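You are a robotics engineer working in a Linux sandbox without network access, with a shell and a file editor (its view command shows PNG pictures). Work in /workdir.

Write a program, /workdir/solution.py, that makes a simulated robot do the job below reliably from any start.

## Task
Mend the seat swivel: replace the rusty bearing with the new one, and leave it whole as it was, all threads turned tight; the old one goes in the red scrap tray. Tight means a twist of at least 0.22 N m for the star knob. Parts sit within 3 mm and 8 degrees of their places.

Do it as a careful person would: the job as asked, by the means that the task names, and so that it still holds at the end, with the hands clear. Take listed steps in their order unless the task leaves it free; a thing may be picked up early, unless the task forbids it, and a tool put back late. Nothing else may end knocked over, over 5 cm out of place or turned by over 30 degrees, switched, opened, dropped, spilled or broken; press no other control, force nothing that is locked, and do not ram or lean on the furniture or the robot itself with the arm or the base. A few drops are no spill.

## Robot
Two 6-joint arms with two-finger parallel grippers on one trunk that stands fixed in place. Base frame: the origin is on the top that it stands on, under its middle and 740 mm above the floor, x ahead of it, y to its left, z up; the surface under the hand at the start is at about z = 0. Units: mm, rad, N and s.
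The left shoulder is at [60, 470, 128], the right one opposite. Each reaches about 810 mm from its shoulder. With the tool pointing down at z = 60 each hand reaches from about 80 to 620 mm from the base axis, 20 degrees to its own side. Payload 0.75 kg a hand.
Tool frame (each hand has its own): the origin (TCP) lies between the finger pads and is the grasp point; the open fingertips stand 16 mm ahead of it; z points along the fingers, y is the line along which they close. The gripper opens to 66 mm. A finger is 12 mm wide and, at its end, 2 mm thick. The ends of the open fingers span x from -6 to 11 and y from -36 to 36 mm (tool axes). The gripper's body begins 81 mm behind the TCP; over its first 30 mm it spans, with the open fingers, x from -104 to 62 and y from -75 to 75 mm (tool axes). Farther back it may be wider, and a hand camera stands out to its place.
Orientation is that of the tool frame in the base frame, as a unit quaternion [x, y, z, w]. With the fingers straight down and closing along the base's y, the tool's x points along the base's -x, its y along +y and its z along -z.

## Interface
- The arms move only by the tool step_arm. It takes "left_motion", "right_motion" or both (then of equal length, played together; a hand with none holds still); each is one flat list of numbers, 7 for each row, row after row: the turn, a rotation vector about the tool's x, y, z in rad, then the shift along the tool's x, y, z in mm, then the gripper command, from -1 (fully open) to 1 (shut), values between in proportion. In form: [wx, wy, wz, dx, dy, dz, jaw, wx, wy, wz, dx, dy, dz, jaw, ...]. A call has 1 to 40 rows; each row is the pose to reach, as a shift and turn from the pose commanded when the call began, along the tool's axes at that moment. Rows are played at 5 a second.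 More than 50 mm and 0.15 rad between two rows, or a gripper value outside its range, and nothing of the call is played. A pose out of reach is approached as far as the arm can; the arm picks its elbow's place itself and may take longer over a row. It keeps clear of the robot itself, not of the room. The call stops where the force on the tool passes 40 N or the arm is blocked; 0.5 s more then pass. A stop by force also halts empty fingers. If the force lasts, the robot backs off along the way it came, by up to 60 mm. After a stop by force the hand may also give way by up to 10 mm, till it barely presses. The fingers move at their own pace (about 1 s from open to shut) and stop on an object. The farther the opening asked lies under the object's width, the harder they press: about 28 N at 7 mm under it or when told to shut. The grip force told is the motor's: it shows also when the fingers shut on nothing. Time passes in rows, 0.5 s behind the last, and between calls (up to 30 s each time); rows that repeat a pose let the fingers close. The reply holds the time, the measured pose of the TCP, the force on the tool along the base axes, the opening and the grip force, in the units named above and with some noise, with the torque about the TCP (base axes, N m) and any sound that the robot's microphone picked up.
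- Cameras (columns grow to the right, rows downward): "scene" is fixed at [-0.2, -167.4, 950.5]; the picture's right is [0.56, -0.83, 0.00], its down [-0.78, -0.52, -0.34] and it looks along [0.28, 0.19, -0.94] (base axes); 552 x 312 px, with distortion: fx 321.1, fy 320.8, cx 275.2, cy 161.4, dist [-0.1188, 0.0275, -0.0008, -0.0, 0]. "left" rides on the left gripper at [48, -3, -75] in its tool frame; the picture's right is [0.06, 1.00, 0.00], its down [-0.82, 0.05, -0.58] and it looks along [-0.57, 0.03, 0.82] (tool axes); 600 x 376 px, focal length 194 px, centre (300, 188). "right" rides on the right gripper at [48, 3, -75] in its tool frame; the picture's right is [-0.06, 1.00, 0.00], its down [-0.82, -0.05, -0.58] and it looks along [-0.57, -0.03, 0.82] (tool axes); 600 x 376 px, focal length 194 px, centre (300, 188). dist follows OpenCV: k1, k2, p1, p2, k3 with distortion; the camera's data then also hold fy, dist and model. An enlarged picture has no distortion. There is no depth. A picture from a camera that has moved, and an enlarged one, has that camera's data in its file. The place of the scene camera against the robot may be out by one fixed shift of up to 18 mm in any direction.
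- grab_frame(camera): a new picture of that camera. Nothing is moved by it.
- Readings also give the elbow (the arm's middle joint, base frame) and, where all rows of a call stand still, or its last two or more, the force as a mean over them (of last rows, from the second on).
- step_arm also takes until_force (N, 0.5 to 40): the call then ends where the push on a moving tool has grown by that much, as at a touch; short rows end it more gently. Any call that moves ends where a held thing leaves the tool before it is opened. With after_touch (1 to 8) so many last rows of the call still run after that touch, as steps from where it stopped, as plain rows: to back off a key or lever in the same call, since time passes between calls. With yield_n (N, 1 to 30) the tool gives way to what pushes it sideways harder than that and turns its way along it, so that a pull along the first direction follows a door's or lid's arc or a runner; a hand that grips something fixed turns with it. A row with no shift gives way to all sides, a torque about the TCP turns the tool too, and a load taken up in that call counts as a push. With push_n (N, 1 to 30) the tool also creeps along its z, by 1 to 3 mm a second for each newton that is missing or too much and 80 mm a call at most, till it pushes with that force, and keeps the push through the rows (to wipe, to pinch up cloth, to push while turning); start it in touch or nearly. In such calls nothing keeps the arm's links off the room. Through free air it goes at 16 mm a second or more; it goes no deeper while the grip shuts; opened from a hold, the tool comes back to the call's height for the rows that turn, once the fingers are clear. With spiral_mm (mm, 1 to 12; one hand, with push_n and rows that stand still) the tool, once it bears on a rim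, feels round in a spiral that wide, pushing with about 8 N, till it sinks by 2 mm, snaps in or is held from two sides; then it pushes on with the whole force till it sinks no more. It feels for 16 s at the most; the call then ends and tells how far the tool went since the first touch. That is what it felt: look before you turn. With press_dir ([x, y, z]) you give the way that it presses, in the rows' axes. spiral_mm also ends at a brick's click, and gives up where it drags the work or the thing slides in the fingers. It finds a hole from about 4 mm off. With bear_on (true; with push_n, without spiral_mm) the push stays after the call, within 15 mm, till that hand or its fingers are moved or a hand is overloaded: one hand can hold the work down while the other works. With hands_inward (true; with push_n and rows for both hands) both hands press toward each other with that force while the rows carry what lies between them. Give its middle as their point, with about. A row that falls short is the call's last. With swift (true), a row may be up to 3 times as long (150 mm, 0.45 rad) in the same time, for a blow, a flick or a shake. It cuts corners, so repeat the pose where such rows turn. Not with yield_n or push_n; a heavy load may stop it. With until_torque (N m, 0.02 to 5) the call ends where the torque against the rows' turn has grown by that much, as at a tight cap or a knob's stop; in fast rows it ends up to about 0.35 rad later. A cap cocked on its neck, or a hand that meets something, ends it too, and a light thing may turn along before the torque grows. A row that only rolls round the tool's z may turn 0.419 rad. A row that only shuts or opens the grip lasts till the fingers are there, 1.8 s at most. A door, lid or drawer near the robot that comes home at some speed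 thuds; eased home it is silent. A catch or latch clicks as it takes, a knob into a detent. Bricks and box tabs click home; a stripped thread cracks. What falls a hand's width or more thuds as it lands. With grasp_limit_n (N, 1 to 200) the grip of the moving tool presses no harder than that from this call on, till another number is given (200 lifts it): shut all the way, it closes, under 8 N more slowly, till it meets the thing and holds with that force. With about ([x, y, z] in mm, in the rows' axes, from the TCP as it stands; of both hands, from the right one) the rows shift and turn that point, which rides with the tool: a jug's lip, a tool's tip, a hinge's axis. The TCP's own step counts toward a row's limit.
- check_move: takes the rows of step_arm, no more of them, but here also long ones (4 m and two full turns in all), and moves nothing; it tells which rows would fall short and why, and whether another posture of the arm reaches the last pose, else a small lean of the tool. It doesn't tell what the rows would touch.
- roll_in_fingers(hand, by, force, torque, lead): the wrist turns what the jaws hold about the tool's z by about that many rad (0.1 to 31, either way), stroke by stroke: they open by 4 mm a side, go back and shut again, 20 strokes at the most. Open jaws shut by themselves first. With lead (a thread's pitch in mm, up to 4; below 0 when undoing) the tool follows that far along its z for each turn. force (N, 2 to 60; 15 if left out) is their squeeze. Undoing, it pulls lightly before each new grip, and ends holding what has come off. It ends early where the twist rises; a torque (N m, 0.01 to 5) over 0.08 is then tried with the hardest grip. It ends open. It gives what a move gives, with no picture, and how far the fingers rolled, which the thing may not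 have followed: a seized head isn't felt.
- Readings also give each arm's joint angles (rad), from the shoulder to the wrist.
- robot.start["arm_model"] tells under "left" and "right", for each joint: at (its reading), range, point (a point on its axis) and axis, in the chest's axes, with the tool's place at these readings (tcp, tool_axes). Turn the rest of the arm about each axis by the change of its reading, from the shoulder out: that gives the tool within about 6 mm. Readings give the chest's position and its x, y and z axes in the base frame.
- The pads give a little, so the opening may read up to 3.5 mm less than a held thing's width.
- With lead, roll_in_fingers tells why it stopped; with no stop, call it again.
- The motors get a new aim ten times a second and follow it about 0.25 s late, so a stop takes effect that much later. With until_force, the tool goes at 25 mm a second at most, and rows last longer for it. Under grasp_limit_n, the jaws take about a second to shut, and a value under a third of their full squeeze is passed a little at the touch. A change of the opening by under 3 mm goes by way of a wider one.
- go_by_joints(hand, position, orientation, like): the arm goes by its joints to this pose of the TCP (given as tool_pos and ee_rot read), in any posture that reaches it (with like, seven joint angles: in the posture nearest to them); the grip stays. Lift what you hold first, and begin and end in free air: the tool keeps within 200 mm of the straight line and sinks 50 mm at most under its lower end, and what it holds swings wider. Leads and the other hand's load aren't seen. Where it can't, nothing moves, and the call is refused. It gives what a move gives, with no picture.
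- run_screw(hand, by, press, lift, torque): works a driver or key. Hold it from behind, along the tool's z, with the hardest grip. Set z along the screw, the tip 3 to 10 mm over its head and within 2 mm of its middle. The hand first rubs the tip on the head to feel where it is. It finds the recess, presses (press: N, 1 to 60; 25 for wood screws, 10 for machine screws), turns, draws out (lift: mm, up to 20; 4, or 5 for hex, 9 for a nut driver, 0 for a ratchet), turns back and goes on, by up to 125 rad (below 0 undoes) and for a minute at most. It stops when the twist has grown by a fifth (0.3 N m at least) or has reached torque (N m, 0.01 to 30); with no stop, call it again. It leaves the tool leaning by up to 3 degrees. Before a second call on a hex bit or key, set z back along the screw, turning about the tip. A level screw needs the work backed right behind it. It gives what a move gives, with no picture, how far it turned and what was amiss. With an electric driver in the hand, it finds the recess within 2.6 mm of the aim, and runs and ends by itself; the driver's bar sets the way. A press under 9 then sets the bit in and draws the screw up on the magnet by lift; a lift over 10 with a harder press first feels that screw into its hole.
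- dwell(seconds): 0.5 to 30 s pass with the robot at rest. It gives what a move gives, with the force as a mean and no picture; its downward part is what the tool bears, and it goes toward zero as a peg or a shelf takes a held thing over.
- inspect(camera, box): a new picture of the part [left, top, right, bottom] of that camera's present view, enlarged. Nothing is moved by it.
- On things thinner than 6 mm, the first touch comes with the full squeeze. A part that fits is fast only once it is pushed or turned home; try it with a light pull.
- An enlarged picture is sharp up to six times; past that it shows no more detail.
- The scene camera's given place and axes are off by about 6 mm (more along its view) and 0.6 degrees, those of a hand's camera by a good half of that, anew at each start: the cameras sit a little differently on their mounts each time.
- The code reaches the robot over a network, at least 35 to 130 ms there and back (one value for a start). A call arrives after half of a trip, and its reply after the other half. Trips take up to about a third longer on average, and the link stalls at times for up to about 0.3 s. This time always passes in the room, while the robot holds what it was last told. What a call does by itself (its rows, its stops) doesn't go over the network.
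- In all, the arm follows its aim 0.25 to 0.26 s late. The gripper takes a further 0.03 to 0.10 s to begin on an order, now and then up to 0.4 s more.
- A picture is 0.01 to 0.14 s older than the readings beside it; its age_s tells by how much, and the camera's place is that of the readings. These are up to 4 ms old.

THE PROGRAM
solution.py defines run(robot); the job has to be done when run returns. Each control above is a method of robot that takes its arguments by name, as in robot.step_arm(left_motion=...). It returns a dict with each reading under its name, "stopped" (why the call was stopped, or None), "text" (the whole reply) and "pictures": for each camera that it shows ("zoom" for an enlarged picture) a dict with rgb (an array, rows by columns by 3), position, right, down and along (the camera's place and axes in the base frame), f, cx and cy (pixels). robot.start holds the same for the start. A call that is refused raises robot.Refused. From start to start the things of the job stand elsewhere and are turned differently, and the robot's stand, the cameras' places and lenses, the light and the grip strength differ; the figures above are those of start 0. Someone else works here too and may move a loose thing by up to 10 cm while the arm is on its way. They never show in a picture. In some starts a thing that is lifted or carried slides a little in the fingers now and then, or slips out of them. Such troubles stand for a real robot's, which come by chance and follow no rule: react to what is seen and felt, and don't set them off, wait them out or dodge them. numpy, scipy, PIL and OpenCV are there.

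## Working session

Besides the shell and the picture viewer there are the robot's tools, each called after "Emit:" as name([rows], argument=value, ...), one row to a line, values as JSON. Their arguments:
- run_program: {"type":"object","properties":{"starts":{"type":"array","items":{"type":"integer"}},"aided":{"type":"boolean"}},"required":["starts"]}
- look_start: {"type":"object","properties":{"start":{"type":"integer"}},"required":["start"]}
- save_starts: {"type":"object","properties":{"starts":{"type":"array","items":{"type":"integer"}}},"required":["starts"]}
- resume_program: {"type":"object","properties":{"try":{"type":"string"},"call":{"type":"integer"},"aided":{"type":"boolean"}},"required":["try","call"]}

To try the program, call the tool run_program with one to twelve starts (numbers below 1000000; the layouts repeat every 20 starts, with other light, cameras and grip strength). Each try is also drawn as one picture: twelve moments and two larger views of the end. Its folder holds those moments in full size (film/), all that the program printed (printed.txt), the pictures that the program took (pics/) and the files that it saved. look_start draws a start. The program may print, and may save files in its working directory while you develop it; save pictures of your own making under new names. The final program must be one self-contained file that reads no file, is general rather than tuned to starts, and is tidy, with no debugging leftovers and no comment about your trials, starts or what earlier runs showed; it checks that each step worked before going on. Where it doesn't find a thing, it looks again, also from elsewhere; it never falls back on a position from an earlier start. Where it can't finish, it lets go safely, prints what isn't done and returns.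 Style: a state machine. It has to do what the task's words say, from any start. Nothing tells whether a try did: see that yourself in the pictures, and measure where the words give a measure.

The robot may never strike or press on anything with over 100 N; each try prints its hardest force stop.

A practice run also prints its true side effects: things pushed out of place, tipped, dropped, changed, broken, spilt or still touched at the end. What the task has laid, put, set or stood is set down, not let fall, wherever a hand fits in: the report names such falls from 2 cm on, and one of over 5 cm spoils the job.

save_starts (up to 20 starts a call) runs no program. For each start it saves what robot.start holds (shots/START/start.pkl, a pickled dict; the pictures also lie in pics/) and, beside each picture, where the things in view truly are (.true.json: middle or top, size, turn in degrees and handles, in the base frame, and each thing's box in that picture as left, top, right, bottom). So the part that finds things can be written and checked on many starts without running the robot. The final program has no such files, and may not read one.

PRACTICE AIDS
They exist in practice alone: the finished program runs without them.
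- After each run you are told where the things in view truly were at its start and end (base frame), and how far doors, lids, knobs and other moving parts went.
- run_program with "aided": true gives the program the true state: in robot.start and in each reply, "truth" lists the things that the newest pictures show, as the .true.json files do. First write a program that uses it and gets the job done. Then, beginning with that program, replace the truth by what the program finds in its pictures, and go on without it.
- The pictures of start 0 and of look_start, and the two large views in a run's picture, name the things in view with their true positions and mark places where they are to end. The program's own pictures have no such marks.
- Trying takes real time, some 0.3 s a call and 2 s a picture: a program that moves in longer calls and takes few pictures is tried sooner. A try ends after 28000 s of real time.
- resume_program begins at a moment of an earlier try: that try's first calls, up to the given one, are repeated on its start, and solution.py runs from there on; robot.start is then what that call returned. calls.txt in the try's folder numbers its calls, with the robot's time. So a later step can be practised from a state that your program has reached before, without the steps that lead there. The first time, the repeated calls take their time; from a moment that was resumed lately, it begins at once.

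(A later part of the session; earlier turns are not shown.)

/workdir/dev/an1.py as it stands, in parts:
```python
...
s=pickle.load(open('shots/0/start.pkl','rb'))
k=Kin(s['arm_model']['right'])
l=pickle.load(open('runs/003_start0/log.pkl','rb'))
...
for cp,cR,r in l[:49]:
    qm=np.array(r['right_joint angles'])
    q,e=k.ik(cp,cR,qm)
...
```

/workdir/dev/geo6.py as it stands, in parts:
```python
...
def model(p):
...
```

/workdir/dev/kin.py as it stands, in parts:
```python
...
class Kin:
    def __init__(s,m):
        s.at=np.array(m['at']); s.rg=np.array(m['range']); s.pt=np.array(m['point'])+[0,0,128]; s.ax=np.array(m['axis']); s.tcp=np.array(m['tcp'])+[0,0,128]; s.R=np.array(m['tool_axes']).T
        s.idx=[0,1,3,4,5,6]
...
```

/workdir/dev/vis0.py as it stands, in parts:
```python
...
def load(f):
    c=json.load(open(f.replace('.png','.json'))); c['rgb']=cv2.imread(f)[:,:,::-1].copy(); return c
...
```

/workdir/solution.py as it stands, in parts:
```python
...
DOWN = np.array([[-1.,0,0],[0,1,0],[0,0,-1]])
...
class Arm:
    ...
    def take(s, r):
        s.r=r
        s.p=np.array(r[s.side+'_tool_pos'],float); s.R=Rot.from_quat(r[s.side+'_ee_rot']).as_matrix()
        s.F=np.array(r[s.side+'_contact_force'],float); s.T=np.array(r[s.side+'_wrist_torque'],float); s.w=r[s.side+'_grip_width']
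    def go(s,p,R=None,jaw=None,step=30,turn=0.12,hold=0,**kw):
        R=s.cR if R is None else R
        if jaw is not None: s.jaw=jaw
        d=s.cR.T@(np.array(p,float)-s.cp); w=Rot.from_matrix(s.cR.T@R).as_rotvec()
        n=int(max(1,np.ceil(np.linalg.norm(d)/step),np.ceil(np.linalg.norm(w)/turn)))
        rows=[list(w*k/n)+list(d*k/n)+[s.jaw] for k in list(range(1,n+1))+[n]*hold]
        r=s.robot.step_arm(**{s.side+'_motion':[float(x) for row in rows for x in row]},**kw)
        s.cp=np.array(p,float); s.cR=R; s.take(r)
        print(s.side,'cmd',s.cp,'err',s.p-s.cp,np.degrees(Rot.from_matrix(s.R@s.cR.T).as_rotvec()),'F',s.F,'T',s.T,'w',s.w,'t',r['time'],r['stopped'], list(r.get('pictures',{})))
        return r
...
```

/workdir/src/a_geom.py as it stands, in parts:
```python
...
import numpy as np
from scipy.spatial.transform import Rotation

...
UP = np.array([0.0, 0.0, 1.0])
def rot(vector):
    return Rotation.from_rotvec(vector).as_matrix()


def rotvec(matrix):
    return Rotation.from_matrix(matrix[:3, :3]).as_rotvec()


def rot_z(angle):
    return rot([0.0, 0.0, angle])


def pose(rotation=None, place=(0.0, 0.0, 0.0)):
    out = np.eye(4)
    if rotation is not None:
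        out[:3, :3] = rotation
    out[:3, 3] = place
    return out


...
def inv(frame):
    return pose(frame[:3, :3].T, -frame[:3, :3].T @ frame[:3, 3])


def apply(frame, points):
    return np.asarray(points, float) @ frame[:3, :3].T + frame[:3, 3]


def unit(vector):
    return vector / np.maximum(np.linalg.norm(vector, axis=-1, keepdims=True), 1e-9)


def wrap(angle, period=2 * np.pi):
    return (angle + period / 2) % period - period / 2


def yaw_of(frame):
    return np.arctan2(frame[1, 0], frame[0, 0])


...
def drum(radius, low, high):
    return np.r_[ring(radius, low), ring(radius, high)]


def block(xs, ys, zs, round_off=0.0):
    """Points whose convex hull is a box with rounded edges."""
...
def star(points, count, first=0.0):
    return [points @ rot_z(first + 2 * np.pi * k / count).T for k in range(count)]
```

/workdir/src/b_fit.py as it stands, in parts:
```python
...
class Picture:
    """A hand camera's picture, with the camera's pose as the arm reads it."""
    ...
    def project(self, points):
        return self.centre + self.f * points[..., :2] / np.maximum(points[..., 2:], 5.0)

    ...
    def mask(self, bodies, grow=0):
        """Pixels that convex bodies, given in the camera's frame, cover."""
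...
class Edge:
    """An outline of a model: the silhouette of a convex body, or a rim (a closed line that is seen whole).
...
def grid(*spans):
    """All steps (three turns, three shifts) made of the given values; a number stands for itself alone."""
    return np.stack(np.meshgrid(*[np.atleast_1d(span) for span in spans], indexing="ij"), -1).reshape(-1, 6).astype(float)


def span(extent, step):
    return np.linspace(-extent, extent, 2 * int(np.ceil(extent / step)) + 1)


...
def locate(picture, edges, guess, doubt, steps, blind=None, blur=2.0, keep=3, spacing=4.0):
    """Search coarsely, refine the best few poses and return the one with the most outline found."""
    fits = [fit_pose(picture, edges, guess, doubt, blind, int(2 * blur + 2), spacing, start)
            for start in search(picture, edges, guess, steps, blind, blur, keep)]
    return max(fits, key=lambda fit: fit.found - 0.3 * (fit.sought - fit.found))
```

View /workdir/v/a.png

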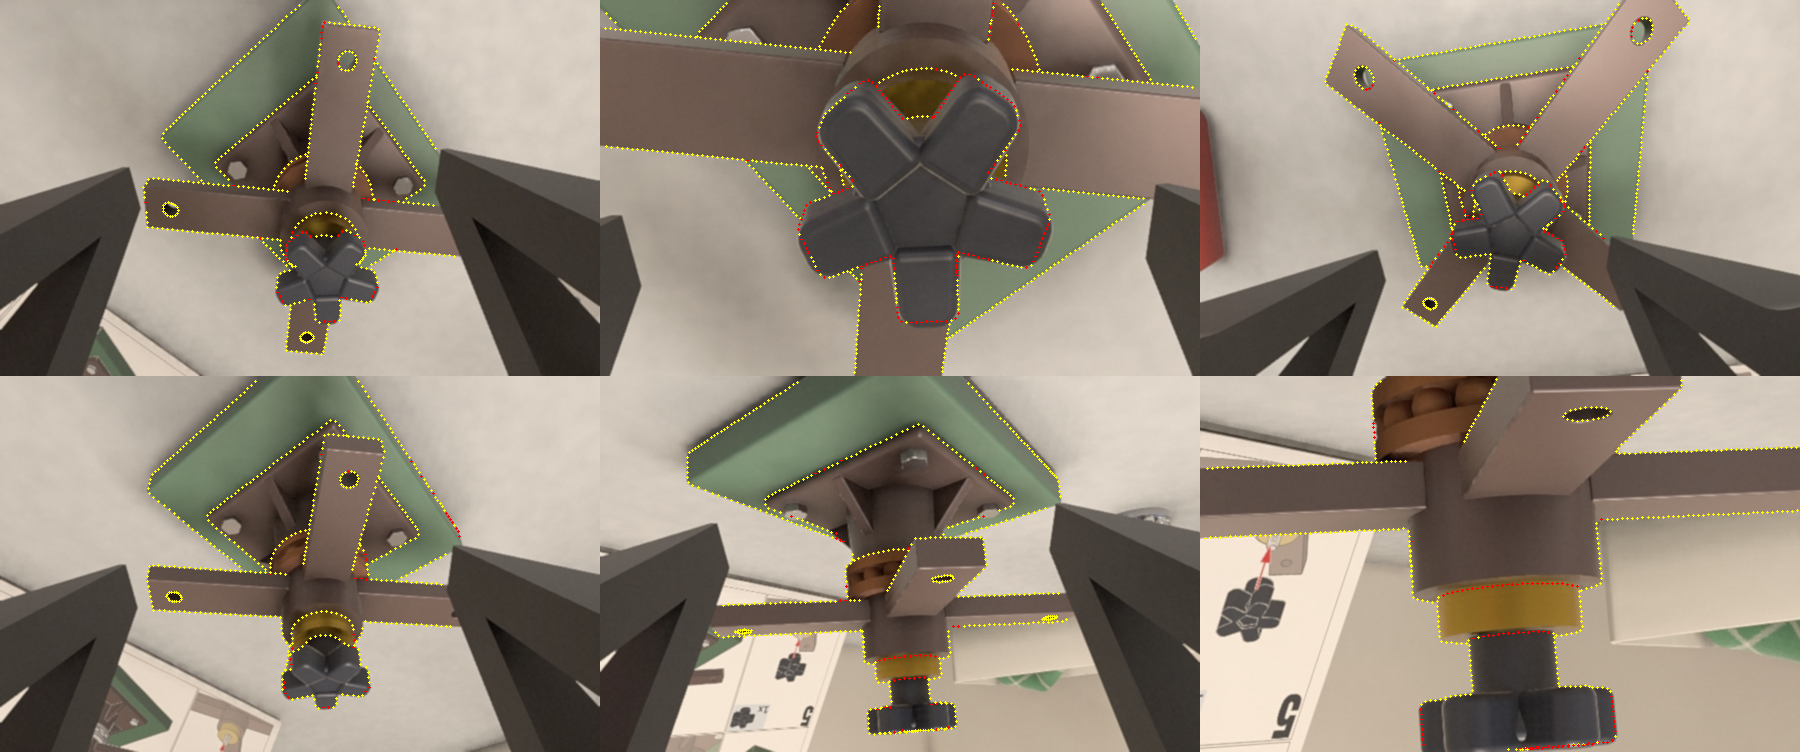

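```bash
cd /workdir; cat > src/c_models.py <<'EOF'


# ---------------------------------------------------------------- shapes of the things (mm, origin under their axis)

GREENER = np.array([-0.7, 1.0, -0.3])
DARKER = np.full(3, -1 / 3)
FINGER_TIP = 16.0
POST_TOP = 121.0
SHANK_TOP = 101.0

PLATE = block([-60, 60], [-75, 75], [2.3, 19], 2.8)
PLATE_TOP = block([-58, 58], [-73, 73], [18.9, 19])
FOOT = block([-44.9, 44.9], [-44.9, 44.9], [19, 25], 2.9)
PEDESTAL = drum(22.4, 25, 56)
SHANK = drum(7, 56, SHANK_TOP)
STUD = drum(4, SHANK_TOP, POST_TOP)
RIBS = star(np.array([[x, y, z] for x, z in ((20, 25), (43, 25), (20, 50)) for y in (-3, 3)], float), 4)
BOLTS = star(drum(6, 25, 31) + [34, 34, 0], 4)


def finger_bodies(opening):
    one = np.array([[8.9, 0, 16], [-0.8, 0, 16], [8.9, 2, 16], [-0.8, 2, 16],
                    [19.4, 5.7, -40], [-21.2, 5.7, -40], [19.4, 29.5, -40], [-21.2, 29.5, -40]]) + [0, opening / 2, 0]
    return [one, one * [1, -1, 1]]


def finger_roots(opening):
    one = block([-24, 17], [6, 75], [-56, -22]) + [0, opening / 2, 0]
    return [one, one * [1, -1, 1]]


def finger_edges(opening):
    return [Edge(body, DARKER, 8, where=lambda points: points[:, 2] > -12) for body in finger_bodies(opening)]


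def stand_edges(stack):
    """The outlines of the stand, less what the bodies in `stack` hide."""
    above = [PEDESTAL, SHANK, STUD] + RIBS + BOLTS + stack
    return [Edge(PLATE, GREENER, 5, above + [FOOT], pure=True),
            Edge(FOOT, -GREENER, 5, above, within=PLATE_TOP)]


SPIDER_ARMS = star(block([10, 85], [-11, 11], [2, 12]), 4, np.pi / 4)
SPIDER_HUB = drum(20, 0, 28)
KNOB_LOBES = star(block([0, 20.5], [-5.1, 5.1], [12.2, 23.6], 2.5), 5)
KNOB_NECK = drum(9, 0, 14)
EOF
cat > src/d_arm.py <<'EOF'


# ---------------------------------------------------------------- the arms

class Trouble(Exception):
    """A step did not work out."""


class Chain:
    """The kinematics of one arm, in the base frame."""

    def __init__(self, model, chest):
        self.used = [k for k, axis in enumerate(model["axis"]) if np.linalg.norm(axis) > 0.5]
        self.zero = np.array(model["at"], float)[self.used]
        self.limits = np.array(model["range"], float)[self.used]
        self.points = np.array(model["point"], float)[self.used] + chest
        self.axes = unit(np.array(model["axis"], float)[self.used])
        self.tool = pose(Rotation.from_matrix(np.array(model["tool_axes"]).T).as_matrix(), np.add(model["tcp"], chest))
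        self.shoulder = self.points[1]
        self.bones = np.linalg.norm(self.points[2] - self.points[1]) + np.linalg.norm(self.points[4] - self.points[2])
        self.hand = np.linalg.norm(self.tool[:3, 3] - self.points[4])

    def forward(self, joints):
        """The tool's pose, how each joint turns and shifts it, and where the joints are."""
        frame, axes, points = np.eye(4), [], []
        for axis, point, turn in zip(self.axes, self.points, Rotation.from_rotvec(
                self.axes * (joints - self.zero)[:, None]).as_matrix()):
            axes.append(frame[:3, :3] @ axis)
            points.append(apply(frame, point))
            frame = frame @ pose(turn, point - turn @ point)
        tool = frame @ self.tool
        axes, points = np.array(axes), np.array(points)
        return tool, np.c_[axes, np.cross(axes, tool[:3, 3] - points)].T, points

    def inverse(self, target, joints):
        """Joint angles for a pose, found from the given ones, and how far (mm) they fall short of it."""
        scale = np.repeat([200.0, 1.0], 3)
        for _ in range(40):
            tool, slopes, _ = self.forward(joints)
            miss = difference(target, tool) * scale
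            if np.linalg.norm(miss) < 0.2:
                break
            slopes = slopes * scale[:, None]
            step = np.linalg.solve(slopes.T @ slopes + 100.0 * np.eye(6), slopes.T @ miss)
            joints = joints + step * min(1.0, 0.4 / np.abs(step).max())
            joints = np.clip(joints, self.limits[:, 0] + 0.05, self.limits[:, 1] - 0.05)
            joints[2] = max(joints[2], 0.3)
        return joints, np.linalg.norm(miss)

    def slack(self, target):
        """How much farther (mm) the arm could stretch than it must for this pose."""
        return self.bones - np.linalg.norm(target[:3, 3] - self.hand * target[:3, 2] - self.shoulder)


def difference(frame, other):
    """The turn and shift, along the base's axes, that take `other` to `frame`."""
    return np.r_[rotvec(frame[:3, :3] @ other[:3, :3].T), frame[:3, 3] - other[:3, 3]]


def displaced(frame, step):
    return pose(rot(step[:3]) @ frame[:3, :3], frame[:3, 3] + step[3:])


class ReadingError:
    """How far the tool truly is from where the motors tell, learnt from sightings of the stand.

    It is a Gaussian process: joint offsets and sag explain the bulk, a part that fades with distance the rest.
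    """

    def __init__(self, chain):
        self.chain = chain
        self.causes, self.places, self.errors, self.noises = [], [], [], []
        self.solved = None

    def describe(self, joints, load):
        tool, slopes, points = self.chain.forward(joints)
        levers = np.cross(tool[:3, 3] - points, UP)
        sag = slopes * (slopes[:3].T * levers).sum(1) / 500.0
        anchor = np.c_[np.r_[UP, np.cross(UP, tool[:3, 3])] * 0.03, np.eye(6)[:, 3:] * 12.0]
        causes = np.c_[slopes * [0.02, 0.02, 0.03, 0.05, 0.05, 0.05], sag * 0.015, sag * 0.01 * load, anchor]
        return causes, np.r_[tool[:3, 3] / 120.0, tool[:3, :3].ravel() / 1.2]

    @staticmethod
    def kernel(causes, places, other_causes, other_places):
        gap = np.square(places[:, None] - other_places[None]).sum(2)
        rest = np.kron(np.exp(-0.5 * gap), np.diag(np.repeat([0.004, 1.2], 3) ** 2))
        return np.concatenate(causes) @ np.concatenate(other_causes).T + rest

    def learn(self, joints, load, error, noise):
        causes, place = self.describe(joints, load)
        self.causes.append(causes)
        self.places.append(place)
        self.errors.append(error)
        self.noises.append(noise + np.diag(np.repeat([0.0008, 0.2], 3) ** 2))
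        places = np.array(self.places)
        gram = self.kernel(self.causes, places, self.causes, places) + block_diag(*self.noises)
        self.solved = np.linalg.inv(gram)

    def predict(self, joints, load):
        """The error at these joint angles, and its covariance."""
        causes, place = self.describe(joints, load)
        own = self.kernel([causes], place[None], [causes], place[None])
        if self.solved is None:
            return np.zeros(6), own
        link = self.kernel([causes], place[None], self.causes, np.array(self.places))
        return link @ self.solved @ np.concatenate(self.errors), own - link @ self.solved @ link.T


class Arm:
    """One arm with its gripper and camera. Poses given to it and told by it are true ones, not readings."""

    def __init__(self, robot, side):
        self.robot, self.side = robot, side
        self.chain = Chain(robot.start["arm_model"][side], np.array(robot.start["chest position"], float))
        self.error = ReadingError(self.chain)
        self.note(robot.start)
        self.command = self.read
        self.jaw = -1.0
        self.load = 0.0
        self.view = Picture(robot.start["pictures"][side])
        self.told_mount = inv(self.read) @ self.view.read
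        self.mount = self.told_mount
        self.white = table_white(self.view)

    def note(self, reply):
        side = self.side
        self.read = pose(Rotation.from_quat(reply[side + "_ee_rot"]).as_matrix(), reply[side + "_tool_pos"])
        self.joints = np.array(reply[side + "_joint angles"], float)[self.chain.used]
        self.force = np.array(reply[side + "_contact_force"], float)
        self.opening = float(reply[side + "_grip_width"])
        self.grip = float(reply[side + "_gripper_force"])

    @property
    def tool(self):
        return displaced(self.read, self.error.predict(self.joints, self.load)[0])

    def reading_for(self, target):
        """What the motors will tell when the tool is truly at the target, and the joint angles there."""
        reading, joints = displaced(target, -self.error.predict(self.joints, self.load)[0]), self.joints
        for _ in range(2):
            joints, _ = self.chain.inverse(reading, joints)
            reading = displaced(target, -self.error.predict(joints, self.load)[0])
        return reading

    def call(self, method, **arguments):
        reply = getattr(self.robot, method)(**arguments)
        self.note(reply)
        return reply

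    def play(self, commands, **options):
        """Play poses as rows. The reply tells whether something stopped them."""
        rows = []
        for command in commands:
            relative = inv(self.command) @ command
            rows += [*rotvec(relative), *relative[:3, 3], self.jaw]
        reply = self.call("step_arm", **{self.side + "_motion": [float(value) for value in rows]}, **options)
        cut_short = reply["stopped"] or "out of reach" in reply["text"] or "push_n" in options
        self.command = self.read if cut_short else commands[-1]
        return reply

    def glide(self, command, pace=30.0, rest=0, **options):
        """Send the command along a straight line, easing in and out."""
        origin, way = self.command, difference(command, self.command)
        count = max(np.linalg.norm(way[3:]) / pace, np.linalg.norm(way[:3]) / 0.125)
        if count <= 2:
            shares = np.arange(1, max(int(np.ceil(count)), 1) + 1)
        else:
            shares = np.cumsum(np.r_[0.5, np.ones(int(np.ceil(count)) - 1), 0.5])
        commands = [displaced(origin, way * share / shares[-1]) for share in shares] + [command] * rest
        for first in range(0, len(commands), 20):
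            reply = self.play(commands[first:first + 20], **options)
            if reply["stopped"]:
                break
        return reply

    def go(self, target, pace=30.0, **options):
        return self.glide(self.reading_for(target), pace, **options)

    def settle(self, target, across=0.5, height=1.5, tilt=0.012, tries=8):
        """Correct in small steps until the tool is at the target in spite of the joints' friction."""
        for _ in range(tries):
            miss = difference(target, self.tool)
            sizes = np.linalg.norm(miss[:3]), np.linalg.norm(miss[3:5]), abs(miss[5])
            if sizes[0] < tilt and sizes[1] < across and sizes[2] < height:
                return True
            gains = np.r_[[0.8 if sizes[0] > tilt / 2 else 0.0] * 3, 1.0, 1.0, 0.7 if sizes[2] > height / 2 else 0.0]
            if self.glide(displaced(self.command, miss * gains), 15.0)["stopped"]:
                break
        return False

    def set_jaw(self, opening, **options):
        self.jaw = float(np.clip(1.0 - opening / 33.0, -1.0, 1.0))
        return self.play([self.command] * 2, **options)

    def look(self, points=None, margin=12):
        """A picture, enlarged around the given points if there are any. It knows the camera's true pose."""
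        if points is None:
            data = self.robot.grab_frame(camera=self.side)["pictures"][self.side]
        else:
            pixels = self.view.project(apply(inv(self.tool @ self.mount), points))
            size = np.array([self.view.width, self.view.height], float)
            low, high = np.clip(pixels.min(0) - margin, 0, size), np.clip(pixels.max(0) + margin, 0, size)
            half = size / 2 * np.clip(((high - low) / size).max(), 0.2, 1.0)
            middle = np.clip((low + high) / 2, half, size - half)
            box = [int(round(value)) for value in (*(middle - half), *(middle + half))]
            data = self.robot.inspect(camera=self.side, box=box)["pictures"]["zoom"]
        return self.adopt(Picture(data))

    def adopt(self, picture):
        picture.white = self.white
        picture.camera = self.tool @ self.mount
        picture.hand = [apply(inv(self.mount), body) for body in finger_bodies(self.opening) + finger_roots(self.opening)]
        return picture

    def calibrate(self):
        """Find how the camera sits on the hand, from where it sees the open fingertips."""
        tips = np.concatenate(finger_bodies(self.opening))
        picture = self.look(apply(self.tool, tips[tips[:, 2] > 0]), 40)
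        steps = grid(0, 0, 0, span(13, 1), span(11, 1), span(14, 2))
        fit = locate(picture, finger_edges(self.opening), inv(self.told_mount), [0.003] * 3 + [8] * 3, steps,
                     blur=3.5, spacing=3)
        if fit.share > 0.7:
            self.mount = inv(fit.frame)
        return fit.share > 0.7


def table_white(picture):
    """Gains that make the table, which fills most of the upper part of the picture, a neutral light grey."""
    colours = picture.rgb[:picture.height // 3:2, picture.width // 5:-picture.width // 5:2].reshape(-1, 3)
    light = colours[(colours.min(1) > np.percentile(colours.min(1), 35))]
    return (180.0 / np.median(light, axis=0)).astype(np.float32)
EOF
sed -i 's/^from scipy.spatial.transform import Rotation/from scipy.linalg import block_diag\nfrom scipy.spatial.transform import Rotation/' src/a_geom.py
cat > dev/dbg.py <<'EOF'


# ---- development harness
import pickle as _pk, os as _os, time as _time, traceback as _tb
np.set_printoptions(precision=2, suppress=True, linewidth=200)
_LOG = []
_OUT = ['.']
def _draw(pic, fit, gamma=.7):
    im = (np.clip(pic.rgb / 255, 0, 1) ** gamma * 255).astype(np.uint8)[:, :, ::-1].copy()
    if len(fit.marks):
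        for q, h in zip(*fit.marks[:2]): cv2.circle(im, tuple(np.round(q).astype(int)), 1, (0, 255, 255) if h else (0, 0, 255), -1)
    return im
_N = [0]
def show(name, pic, fit):
    _N[0] += 1
    im = _draw(pic, fit); cv2.putText(im, f'c{len(_LOG)} {name} {fit.found}/{fit.sought}', (4, 370), 0, .5, (255, 255, 0), 1)
    cv2.imwrite(f'{_OUT[0]}/f{len(_LOG):03d}_{_N[0]:03d}_{name.replace(" ", "_")}.jpg', im, [cv2.IMWRITE_JPEG_QUALITY, 88])
def say(*a): print(f'[{len(_LOG)}]', *a)
def _pack(r):
    r = dict(r)
    r['pictures'] = {k: {**p, 'rgb': cv2.imencode('.png', np.asarray(p['rgb']))[1]} for k, p in (r.get('pictures') or {}).items()}
    return r
def _unpack(r):
    r = dict(r)
    r['pictures'] = {k: {**p, 'rgb': cv2.imdecode(p['rgb'], 1)} for k, p in r['pictures'].items()}
    return r
class _End(BaseException): pass
_STD = ('time', 'left_', 'right_', 'chest', 'left joints', 'right joints', 'taken')
class _Rec:
    def __init__(s, robot, past=None, upto=0):
        s.robot = robot; s.past = past; s.upto = upto
        s.start = _unpack(past['start']) if past else robot.start
        s.Refused = robot.Refused if robot else type('Refused', (Exception,), {})
        s.first = _pack(s.start)
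    def __getattr__(s, name):
        def f(**kw):
            n = len(_LOG)
            if s.past and n < s.upto:
                nm, _, r = s.past['log'][n]
                if nm != name: print('REPLAY DIVERGES at', n + 1, nm, name); raise _End()
                _LOG.append((nm, kw, r)); r = _unpack(r)
            elif s.robot is None: raise _End()
            else:
                r = getattr(s.robot, name)(**kw); _LOG.append((name, kw, _pack(r)))
            extra = [l for l in r['text'].split('\n') if not l.startswith(_STD) and 'times; it has' not in l]
            if extra or r['stopped']: say('  >>', name, {k: v for k, v in kw.items() if 'motion' not in k}, r['stopped'], '|', ' | '.join(extra))
            return r
        return f
_run = run
def run(robot, past=None, upto=0):
    if RESUME and robot is not None:
        past = _pk.load(open(f'/workdir/runs/{RESUME[0]}/log.pkl', 'rb')); upto = RESUME[1]
    rec = _Rec(robot, past, upto); t0 = _time.time()
    try: _run(rec)
    except _End: pass
    except Exception: _tb.print_exc(file=__import__('sys').stdout); print('CRASH')
    print('real', round(_time.time() - t0), 'cpu', round(_time.process_time()), 'calls', len(_LOG), 'pics', sum(1 for l in _LOG if l[2]['pictures']))
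    if robot is not None: _pk.dump({'start': rec.first, 'log': _LOG}, open('log.pkl', 'wb'))
EOF
cat > dev/replay.py <<'EOF'
import sys, pickle, os, shutil, glob
run_dir = glob.glob(f'/workdir/runs/{sys.argv[1]}*')[0]
src = sys.argv[2] if len(sys.argv) > 2 else '/workdir/solution.py'
g = {}
exec(compile(open(src).read(), src, 'exec'), g)
out = '/workdir/v/replay'; shutil.rmtree(out, ignore_errors=True); os.makedirs(out); g['_OUT'][0] = out
past = pickle.load(open(run_dir + '/log.pkl', 'rb'))
g['run'](None, past, len(past['log']))
EOF
cat > src/e_see.py <<'EOF'


# ---------------------------------------------------------------- finding things

def blobs(mask, least):
    count, labels, stats, centres = cv2.connectedComponentsWithStats(mask.astype(np.uint8))
    return [(centres[k], labels == k) for k in np.argsort(-stats[:, 4]) if k and stats[k, 4] >= least]


def on_plane(picture, pixels, z):
    """Where the rays through the pixels meet the level plane at that height."""
    rays = picture.rays(pixels) @ picture.camera[:3, :3].T
    eye = picture.camera[:3, 3]
    return eye + rays * (z - eye[2]) / np.minimum(rays[..., 2:], -0.05)


def find_stand(picture):
    """The stand's pose in the camera's frame, searched for in the whole picture."""
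    green = cv2.GaussianBlur((picture.rgb * picture.white) @ GREENER.astype(np.float32), (0, 0), 1) > 9
    joined = cv2.morphologyEx(green.astype(np.uint8), cv2.MORPH_CLOSE, np.ones((25, 25), np.uint8))
    blind = picture.mask(picture.hand, 4)
    edges = stand_edges([drum(26, 56, 133)])
    best = Fit(np.eye(4))
    for _, region in blobs(joined, 200)[:5]:
        spots = on_plane(picture, np.argwhere(region & green)[:, ::-1], 15.0)
        middle = (np.percentile(spots, 2, axis=0) + np.percentile(spots, 98, axis=0)) / 2
        if not (150 < middle[0] < 520 and abs(middle[1]) < 330):
            continue
        for yaw in np.arange(-6, 6) * np.pi / 12:
            guess = inv(picture.camera) @ pose(rot_z(yaw), (middle[0], middle[1], 0.0))
            steps = grid(0, 0, [-0.09, 0, 0.09], span(36, 4), span(36, 4), [-15, 0, 15])
            fit = locate(picture, edges, guess, [0.06, 0.06, 0.3, 60, 60, 25], steps, blind, 2.5, keep=1, spacing=3)
            if fit.found > best.found and fit.share > 0.45:
                best = fit
    return best
EOF
cat > dev/t1.py <<'EOF'
import pickle,json,time
for f in 'a_geom b_fit c_models d_arm e_see'.split(): exec(open(f'src/{f}.py').read())
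run=None;RESUME=None; exec(open('dev/dbg.py').read())
class R: pass
for i in range(20):
    r=R(); r.start=pickle.load(open(f'shots/{i}/start.pkl','rb'))
    o=[]
    for side in ('left','right'):
        t=time.time(); a=Arm(r,side); pic=a.adopt(a.view); f=find_stand(pic); W=pic.camera@f.frame
        o+=[f.found,f.sought,W[:3,3].round(),np.degrees(rotvec(W)).round(1),round(time.time()-t,1),'|']
    print(i,*o)
EOF
python3 dev/t1.py
```

```text
0 108 135 [321. -30.   3.] [-4.1  2.4 -0.2] 0.4 | 116 155 [334.   9.  -2.] [ 3.1 -1.5  4.1] 0.5 |
1 106 134 [346.   2.  -7.] [-0.4 -0.9 -1.5] 0.4 | 116 159 [340. -10.   4.] [-0.  -1.1  5.1] 0.4 |
2 113 143 [331. -10.  -7.] [-1.1  0.9 -4.6] 0.4 | 96 122 [360.  -6.  -9.] [ 1.  -1.5 -1. ] 0.4 |
3 115 152 [345.  10. -12.] [ 2.  -0.8 -1.6] 0.4 | 104 136 [357. -13.  -5.] [-0.5 -1.2  0.2] 0.4 |
4 102 132 [356. -26.  -6.] [-3.3 -1.   4. ] 0.4 | 102 140 [350.   4.  -9.] [ 1.4 -2.1  3.5] 0.4 |
5 97 120 [368.  -2.  -8.] [-0.1 -3.1  0.5] 0.3 | 94 131 [346. -11. -23.] [ 0.8 -0.9  2.7] 0.4 |
6 102 129 [357. -25.  -3.] [-2.  -1.9  0.5] 0.3 | 107 136 [338. -18.  -4.] [ 0.5 -0.1  0.4] 0.4 |
7 111 147 [355.   5. -11.] [ 0.9 -2.  -1. ] 0.3 | 108 142 [354.   2.  -3.] [ 1.  -2.1  1.7] 0.4 |
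8 113 155 [335.  38.   0.] [-1.3 -0.4 -6.5] 0.4 | 106 129 [330.  66.   4.] [4.1 1.4 3.2] 0.4 |
9 92 121 [365.  -5. -10.] [-0.1 -2.5 -1. ] 0.3 | 107 137 [348.  -8.  -8.] [ 1.3 -0.  -2.4] 0.4 |
10 114 154 [337.  39.  -0.] [-1.6  0.9 -1.4] 0.4 | 107 125 [352.  52.  -3.] [ 2.4 -2.7 -0.8] 0.4 |
11 98 125 [363. -10.  -7.] [-0.9 -2.   2.7] 0.4 | 88 128 [394. -52. -25.] [-4.1 -4.4  0.1] 0.4 |
12 105 133 [355. -13.   2.] [-1.2 -2.  -0.4] 0.3 | 110 139 [350. -22. -10.] [-0.2 -1.1 -1. ] 0.4 |
13 93 114 [347.  13.  -7.] [-4.9  0.3 -0.5] 0.4 | 103 136 [349.  24.  -9.] [-0.4 -0.4 -1.9] 0.4 |
14 101 127 [354. -12.  -9.] [-0.7 -1.5 -1.1] 0.4 | 105 140 [346. -10. -14.] [ 1.7  0.4 -2.4] 0.4 |
15 98 128 [363. -22.  -4.] [-2.2 -2.6  3.2] 0.4 | 112 156 [339.  -6.  -6.] [ 1.9  0.9 -0.1] 0.4 |
16 118 160 [320.  33.   1.] [-2.9  2.2 -1.5] 0.4 | 133 172 [347.  54.  13.] [ 3.7 -0.1 -4.7] 0.4 |
17 95 122 [373. -17.   3.] [-1.2 -3.4  1.8] 0.4 | 107 148 [347.   4.   1.] [ 2.6 -0.1 -0.9] 0.4 |
18 95 121 [365.   3. -11.] [-0.4 -2.4  2.7] 0.4 | 110 151 [347. -11.  -6.] [ 2.   1.  -4.3] 0.4 |
19 90 115 [347.  53.  -7.] [-0.4 -0.2  1.6] 0.3 | 136 177 [333.  57.  11.] [ 3.9  2.3 -1.1] 0.4 |
```

```bash
cd /workdir; cat > dev/e3.py <<'EOF'

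def hand_pose(arm, place, turn=0.0, lean=0.0):
    out = np.asarray(place, float) - arm.chain.shoulder
    return pose(rot_z(np.arctan2(out[1], out[0]) + turn) @ rot([0, -lean, 0]) @ DOWN, place)

def learn(arm, picture, fit, stand):
    tool = stand @ inv(fit.frame) @ inv(arm.mount)
    lever = tool[:3, 3] - stand[:3, 3]
    slopes = np.block([[np.eye(3), np.zeros((3, 3))], [np.cross(np.eye(3), lever).T, np.eye(3)]]) @ block_diag(stand[:3, :3], stand[:3, :3])
    before = arm.tool
    arm.error.learn(arm.joints, arm.load, difference(tool, arm.read), slopes @ fit.covariance @ slopes.T)
    d = difference(tool, before); e = difference(arm.tool, arm.read)
    say('sight', arm.side, fit.found, fit.sought, 'innov', np.degrees(d[:3]), d[3:], 'err', np.degrees(e[:3]), e[3:], 'cam-read', difference(picture.read @ inv(arm.told_mount), arm.read)[3:])

def run(robot):
    arms = [Arm(robot, s) for s in ('left', 'right')]
    seen = []
    for a in arms:
        say(a.calibrate(), a.mount[:3, 3])
        pic = a.adopt(a.view); fit = find_stand(pic); W = pic.camera @ fit.frame
        level = rot_z(yaw_of(W)) @ W[:3, :3].T
        place = a.read[:3, 3] + level @ (W[:3, 3] - a.read[:3, 3])
        seen.append((pic, fit, np.r_[place[:2], yaw_of(W)]))
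    m = np.mean([s[2] for s in seen], 0); stand = pose(rot_z(m[2]), (m[0], m[1], 0)); say([s[2] for s in seen])
    for a, s in zip(arms, seen): learn(a, s[0], s[1], stand)
    arms.sort(key=lambda a: -a.chain.slack(pose(DOWN, stand[:3, 3] + [0, 0, 150])))
    M, O = arms
    S = stand[:3, 3]
    stack = [drum(26, 56, 72), SPIDER_HUB + [0, 0, 72], drum(15, 100, 110), drum(21, 120, 134)] + [b + [0, 0, 72] for b in SPIDER_ARMS]
    def sight(a, extra=[]):
        pic = a.look(apply(stand, np.r_[PLATE, STUD]), 16)
        fit = locate(pic, stand_edges(stack + extra), inv(pic.camera) @ stand, [.03] * 3 + [15] * 3, grid(0, 0, span(.03, .03), span(10, 2), span(10, 2), span(6, 6)), pic.mask(pic.hand, 5), 3.0)
        show('stand', pic, fit)
        if fit.share > .6 and fit.found > 40: learn(a, pic, fit, stand)
        pic.camera = a.tool @ a.mount
        return pic
    def status(n): say(n, 'tool', apply(inv(stand), M.tool[:3, 3]), 'tilt', np.degrees(M.tool[:2, 2]), 'cmd-read', (M.command - M.read)[:3, 3], 'F', M.force, 'w', M.opening, M.grip)
    def knob():
        pic = M.look(apply(stand, drum(30, 100, 150)), 10); best = None
        E = [Edge(b, DARKER, 6, [KNOB_NECK] + [x for x in KNOB_LOBES if x is not b]) for b in KNOB_LOBES]
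        for yaw in np.arange(6) * np.pi / 15:
            f = locate(pic, E, inv(pic.camera) @ stand @ pose(rot_z(yaw), (0, 0, 114)), [.02, .02, .3, 5, 5, 10], grid(0, 0, span(.07, .07), span(4, 1), span(4, 1), span(8, 1.5)), pic.mask(pic.hand, 5), 4., keep=1)
            if best is None or f.found > best.found: best = f
        show('knob', pic, best); K = inv(stand) @ pic.camera @ best.frame; say('knob', best.found, best.sought, K[:3, 3], np.degrees(rotvec(K)))
        return K
    O.go(hand_pose(O, [230, np.sign(O.chain.shoulder[1]) * 290, 250]))
    out = unit((S - M.chain.shoulder) * [1, 1, 0]); tan = np.cross(UP, out)
    M.go(hand_pose(M, S - 70 * out + [0, 0, 200])); sight(M)
    M.go(hand_pose(M, S + [0, 0, 165])); sight(M); knob()
    for k in (1, 1, 1, 1, -1, -1, -1, -1, -1, -1):
        M.glide(displaced(M.command, np.r_[0, 0, 0, tan * k * 1.5])); status('tan'); sight(M)
    T = hand_pose(M, S + [0, 0, 134])
    M.go(T, 15); status('down'); M.settle(T); status('settled'); sight(M); K = knob()
    T = hand_pose(M, apply(stand, K[:3, 3]) * [1, 1, 0] + [0, 0, 132]); M.settle(T); status('settled')
    for k in range(8):
        r = M.call('roll_in_fingers', hand=M.side, by=-6.28, lead=-1.25, force=20, torque=0.6); M.command = M.read
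        status('rolled'); knob()
        if M.opening < 42 and M.grip > 3: break
    M.jaw = 1.0
    def photo(n):
        status(n); M.look(apply(M.tool, drum(35, -5, 35)), 10); M.look()
    def carry(to, z, turn=0):
        p = M.tool[:3, 3].copy(); p[2] = max(p[2], z); M.go(pose(M.tool[:3, :3], p), 15); photo('lifted')
        M.go(hand_pose(M, [to[0], to[1], z], turn)); M.go(hand_pose(M, [to[0], to[1], to[2] + 25], turn)); status('low')
        M.go(hand_pose(M, [to[0], to[1], to[2] - 18], turn), 4, until_force=8); status('touch')
        M.set_jaw(66); status('open'); M.go(hand_pose(M, [to[0], to[1], 70], turn), 15); photo('over'); M.go(hand_pose(M, [to[0], to[1], 165], turn)); M.look()
    def take(z, turn=0):
        M.go(hand_pose(M, S + [0, 0, 165], turn)); sight(M); photo('above')
        T = hand_pose(M, S + [0, 0, z + 10], turn); M.go(T, 15); M.settle(T, height=4); sight(M)
        T = hand_pose(M, S + [0, 0, z], turn); M.settle(T); photo('at'); M.set_jaw(0); photo('shut')
    carry([250, -130, 24], 160); stack.pop(3)
    take(118.5); carry([200, -90, 18], 160); stack.pop(2)
    turn = wrap(yaw_of(stand) - np.arctan2(out[1], out[0]), np.pi / 2)
    take(103, turn); carry([190, 10, 31], 170, turn); stack = stack[:1]
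    take(74); carry([315, -278, 22], 160); stack = []
    M.go(hand_pose(M, S + [0, 0, 165])); sight(M); photo('bare')
    M.go(hand_pose(M, S - 70 * out + [0, 0, 140], 0, 0.4)); sight(M); M.look(apply(stand, drum(12, 50, 125)), 8)
    M.go(hand_pose(M, S - 70 * out + [0, 0, 110], 0, 0.9)); sight(M); M.look(apply(stand, drum(12, 50, 125)), 8); M.look(apply(stand, drum(10, 95, 125)), 4)
    M.go(hand_pose(M, S - 100 * out + [0, 0, 200]))
RESUME=None
EOF
cat src/[a-e]_*.py dev/e3.py dev/dbg.py > solution.py
```

```text
(no output)
```

Emit:
run_program(starts=[0])

```text
start 0: the program ran to its end; ended at 177 s after 176 calls; force stops 3, the hardest at 41 N; side effects: sw base was pushed out of place; picture: runs/004_start0/film.png
truly, at the start (base frame, mm): new bearing middle [274.0, 179.0, 8.0], turned -180.0 degrees; seat spider middle [349.0, -11.0, 86.0], turned -90.0 degrees; brass collar middle [349.0, -11.0, 105.0], turned -90.0 degrees; star knob middle [349.0, -12.0, 121.0], turned -90.0 degrees; rusty bearing middle [349.0, -11.0, 64.0], turned -90.0 degrees; scrap top [315.0, -278.0, 4.0], turned -117.0 degrees; red scrap tray middle [315.0, -278.0, 15.0], turned -117.0 degrees; swivel stand middle [349.0, -11.0, 60.0], turned -90.0 degrees; leaflet middle [645.0, -19.0, 133.0], turned -88.0 degrees
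truly, at the end (base frame, mm): new bearing middle [274.0, 179.0, 8.0], turned -180.0 degrees; seat spider middle [320.0, -111.0, 86.0], turned 177.0 degrees; brass collar middle [320.0, -112.0, 105.0], turned -147.0 degrees; star knob middle [319.0, -112.0, 122.0], turned -136.0 degrees; rusty bearing middle [320.0, -111.0, 64.0], turned -148.0 degrees; scrap top [321.0, -298.0, 4.0], turned -113.0 degrees; swivel stand middle [320.0, -111.0, 60.0], turned -143.0 degrees; red scrap tray middle [321.0, -298.0, 15.0], turned -113.0 degrees; yellow duster middle [278.0, 478.0, 25.0], its own corners [[383.0, 517.0, 5.0], [331.0, 433.0, 29.0], [223.0, 416.0, 39.0], [223.0, 545.0, 61.0]], 21% lying open; cloth tub middle [389.0, 474.0, 40.0], turned -90.0 degrees; leaflet middle [645.0, -19.0, 133.0], turned -88.0 degrees; green cloth middle [478.0, 483.0, 34.0], its own corners [[509.0, 479.0, 5.0], [455.0, 398.0, 7.0], [545.0, 405.0, 53.0], [495.0, 580.0, 62.0]], 26% lying open
41 N
[142]   >> step_arm {} None | stops so far: 3, the hardest at 41 N
[143]   >> step_arm {} None | stops so far: 3, the hardest at 41 N
[144]   >> step_arm {} None | stops so far: 3, the hardest at 41 N
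[145]   >> step_arm {} None | stops so far: 3, the hardest at 41 N
[146]   >> step_arm {} None | stops so far: 3, the hardest at 41 N
[147]   >> step_arm {} None | stops so far: 3, the hardest at 41 N
[147] at tool [ 0.62 -0.09 73.41] tilt [ 0.02 -0.11] cmd-read [ 1.13 -0.81 -0.23] F [1.7 3.4 2.1] w 65.9 0.0
[150]   >> step_arm {} None | stops so far: 3, the hardest at 41 N
[150] shut tool [ 0.72 -0.09 73.21] tilt [ 0.02 -0.11] cmd-read [ 1.03 -0.81 -0.03] F [-2.2 -3.7 -0.2] w 0.0 22.6
[153]   >> step_arm {} None | stops so far: 3, the hardest at 41 N
[153] lifted tool [ -0.14   0.5  160.06] tilt [-0.01 -0.12] cmd-read [ 0.88 -0.58 -0.07] F [ -9.6 -16.1  -5.2] w 0.0 21.6
[156]   >> step_arm {} None | stops so far: 3, the hardest at 41 N
[157]   >> step_arm {} None | stops so far: 3, the hardest at 41 N
[157] low tool [ -25.33 -270.6    49.78] tilt [0.34 0.79] cmd-read [-0.79 -1.49 -2.84] F [1.9 0.1 4.2] w 0.0 21.9
[158]   >> step_arm {'until_force': 8} stopped in row 10 (right hand): the force on the tool changed by as much as was asked; the commanded pose now lies on the row's line, as far along as the tool got | stops so far: 3, the hardest at 41 N | stopped in row 10 (right hand): the force on the tool changed by as much as was asked; the commanded pose now lies on the row's line, as far along as the tool got
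[158] touch tool [ -25.12 -269.19   23.05] tilt [0.17 0.84] cmd-read [0. 0. 0.] F [ 0.3  0.8 -0.5] w 0.0 21.8
[159]   >> step_arm {} None | stops so far: 3, the hardest at 41 N
[159] open tool [ -26.4  -269.03   23.48] tilt [-0.04  0.75] cmd-read [ 1.3 -0.2 -0.4] F [0.2 1.1 0.6] w 65.9 0.1
[160]   >> step_arm {} None | stops so far: 3, the hardest at 41 N
[160] over tool [ -30.48 -274.42   63.13] tilt [-1.2  -0.87] cmd-read [4.48 2.33 6.98] F [ 0.7  0.1 -5.6] w 65.9 0.1
[163]   >> step_arm {} None | stops so far: 3, the hardest at 41 N
[165]   >> step_arm {} None | stops so far: 3, the hardest at 41 N
[166] bare tool [ -0.6   -0.84 159.96] tilt [-0.43 -0.93] cmd-read [0.6  0.85 5.14] F [-10.4 -14.1  -5.1] w 65.9 0.0
[169]   >> step_arm {} None | stops so far: 3, the hardest at 41 N
[172]   >> step_arm {} None | stops so far: 3, the hardest at 41 N
[176]   >> step_arm {} None | stops so far: 3, the hardest at 41 N
real 275 cpu 5 calls 176 pics 70
```

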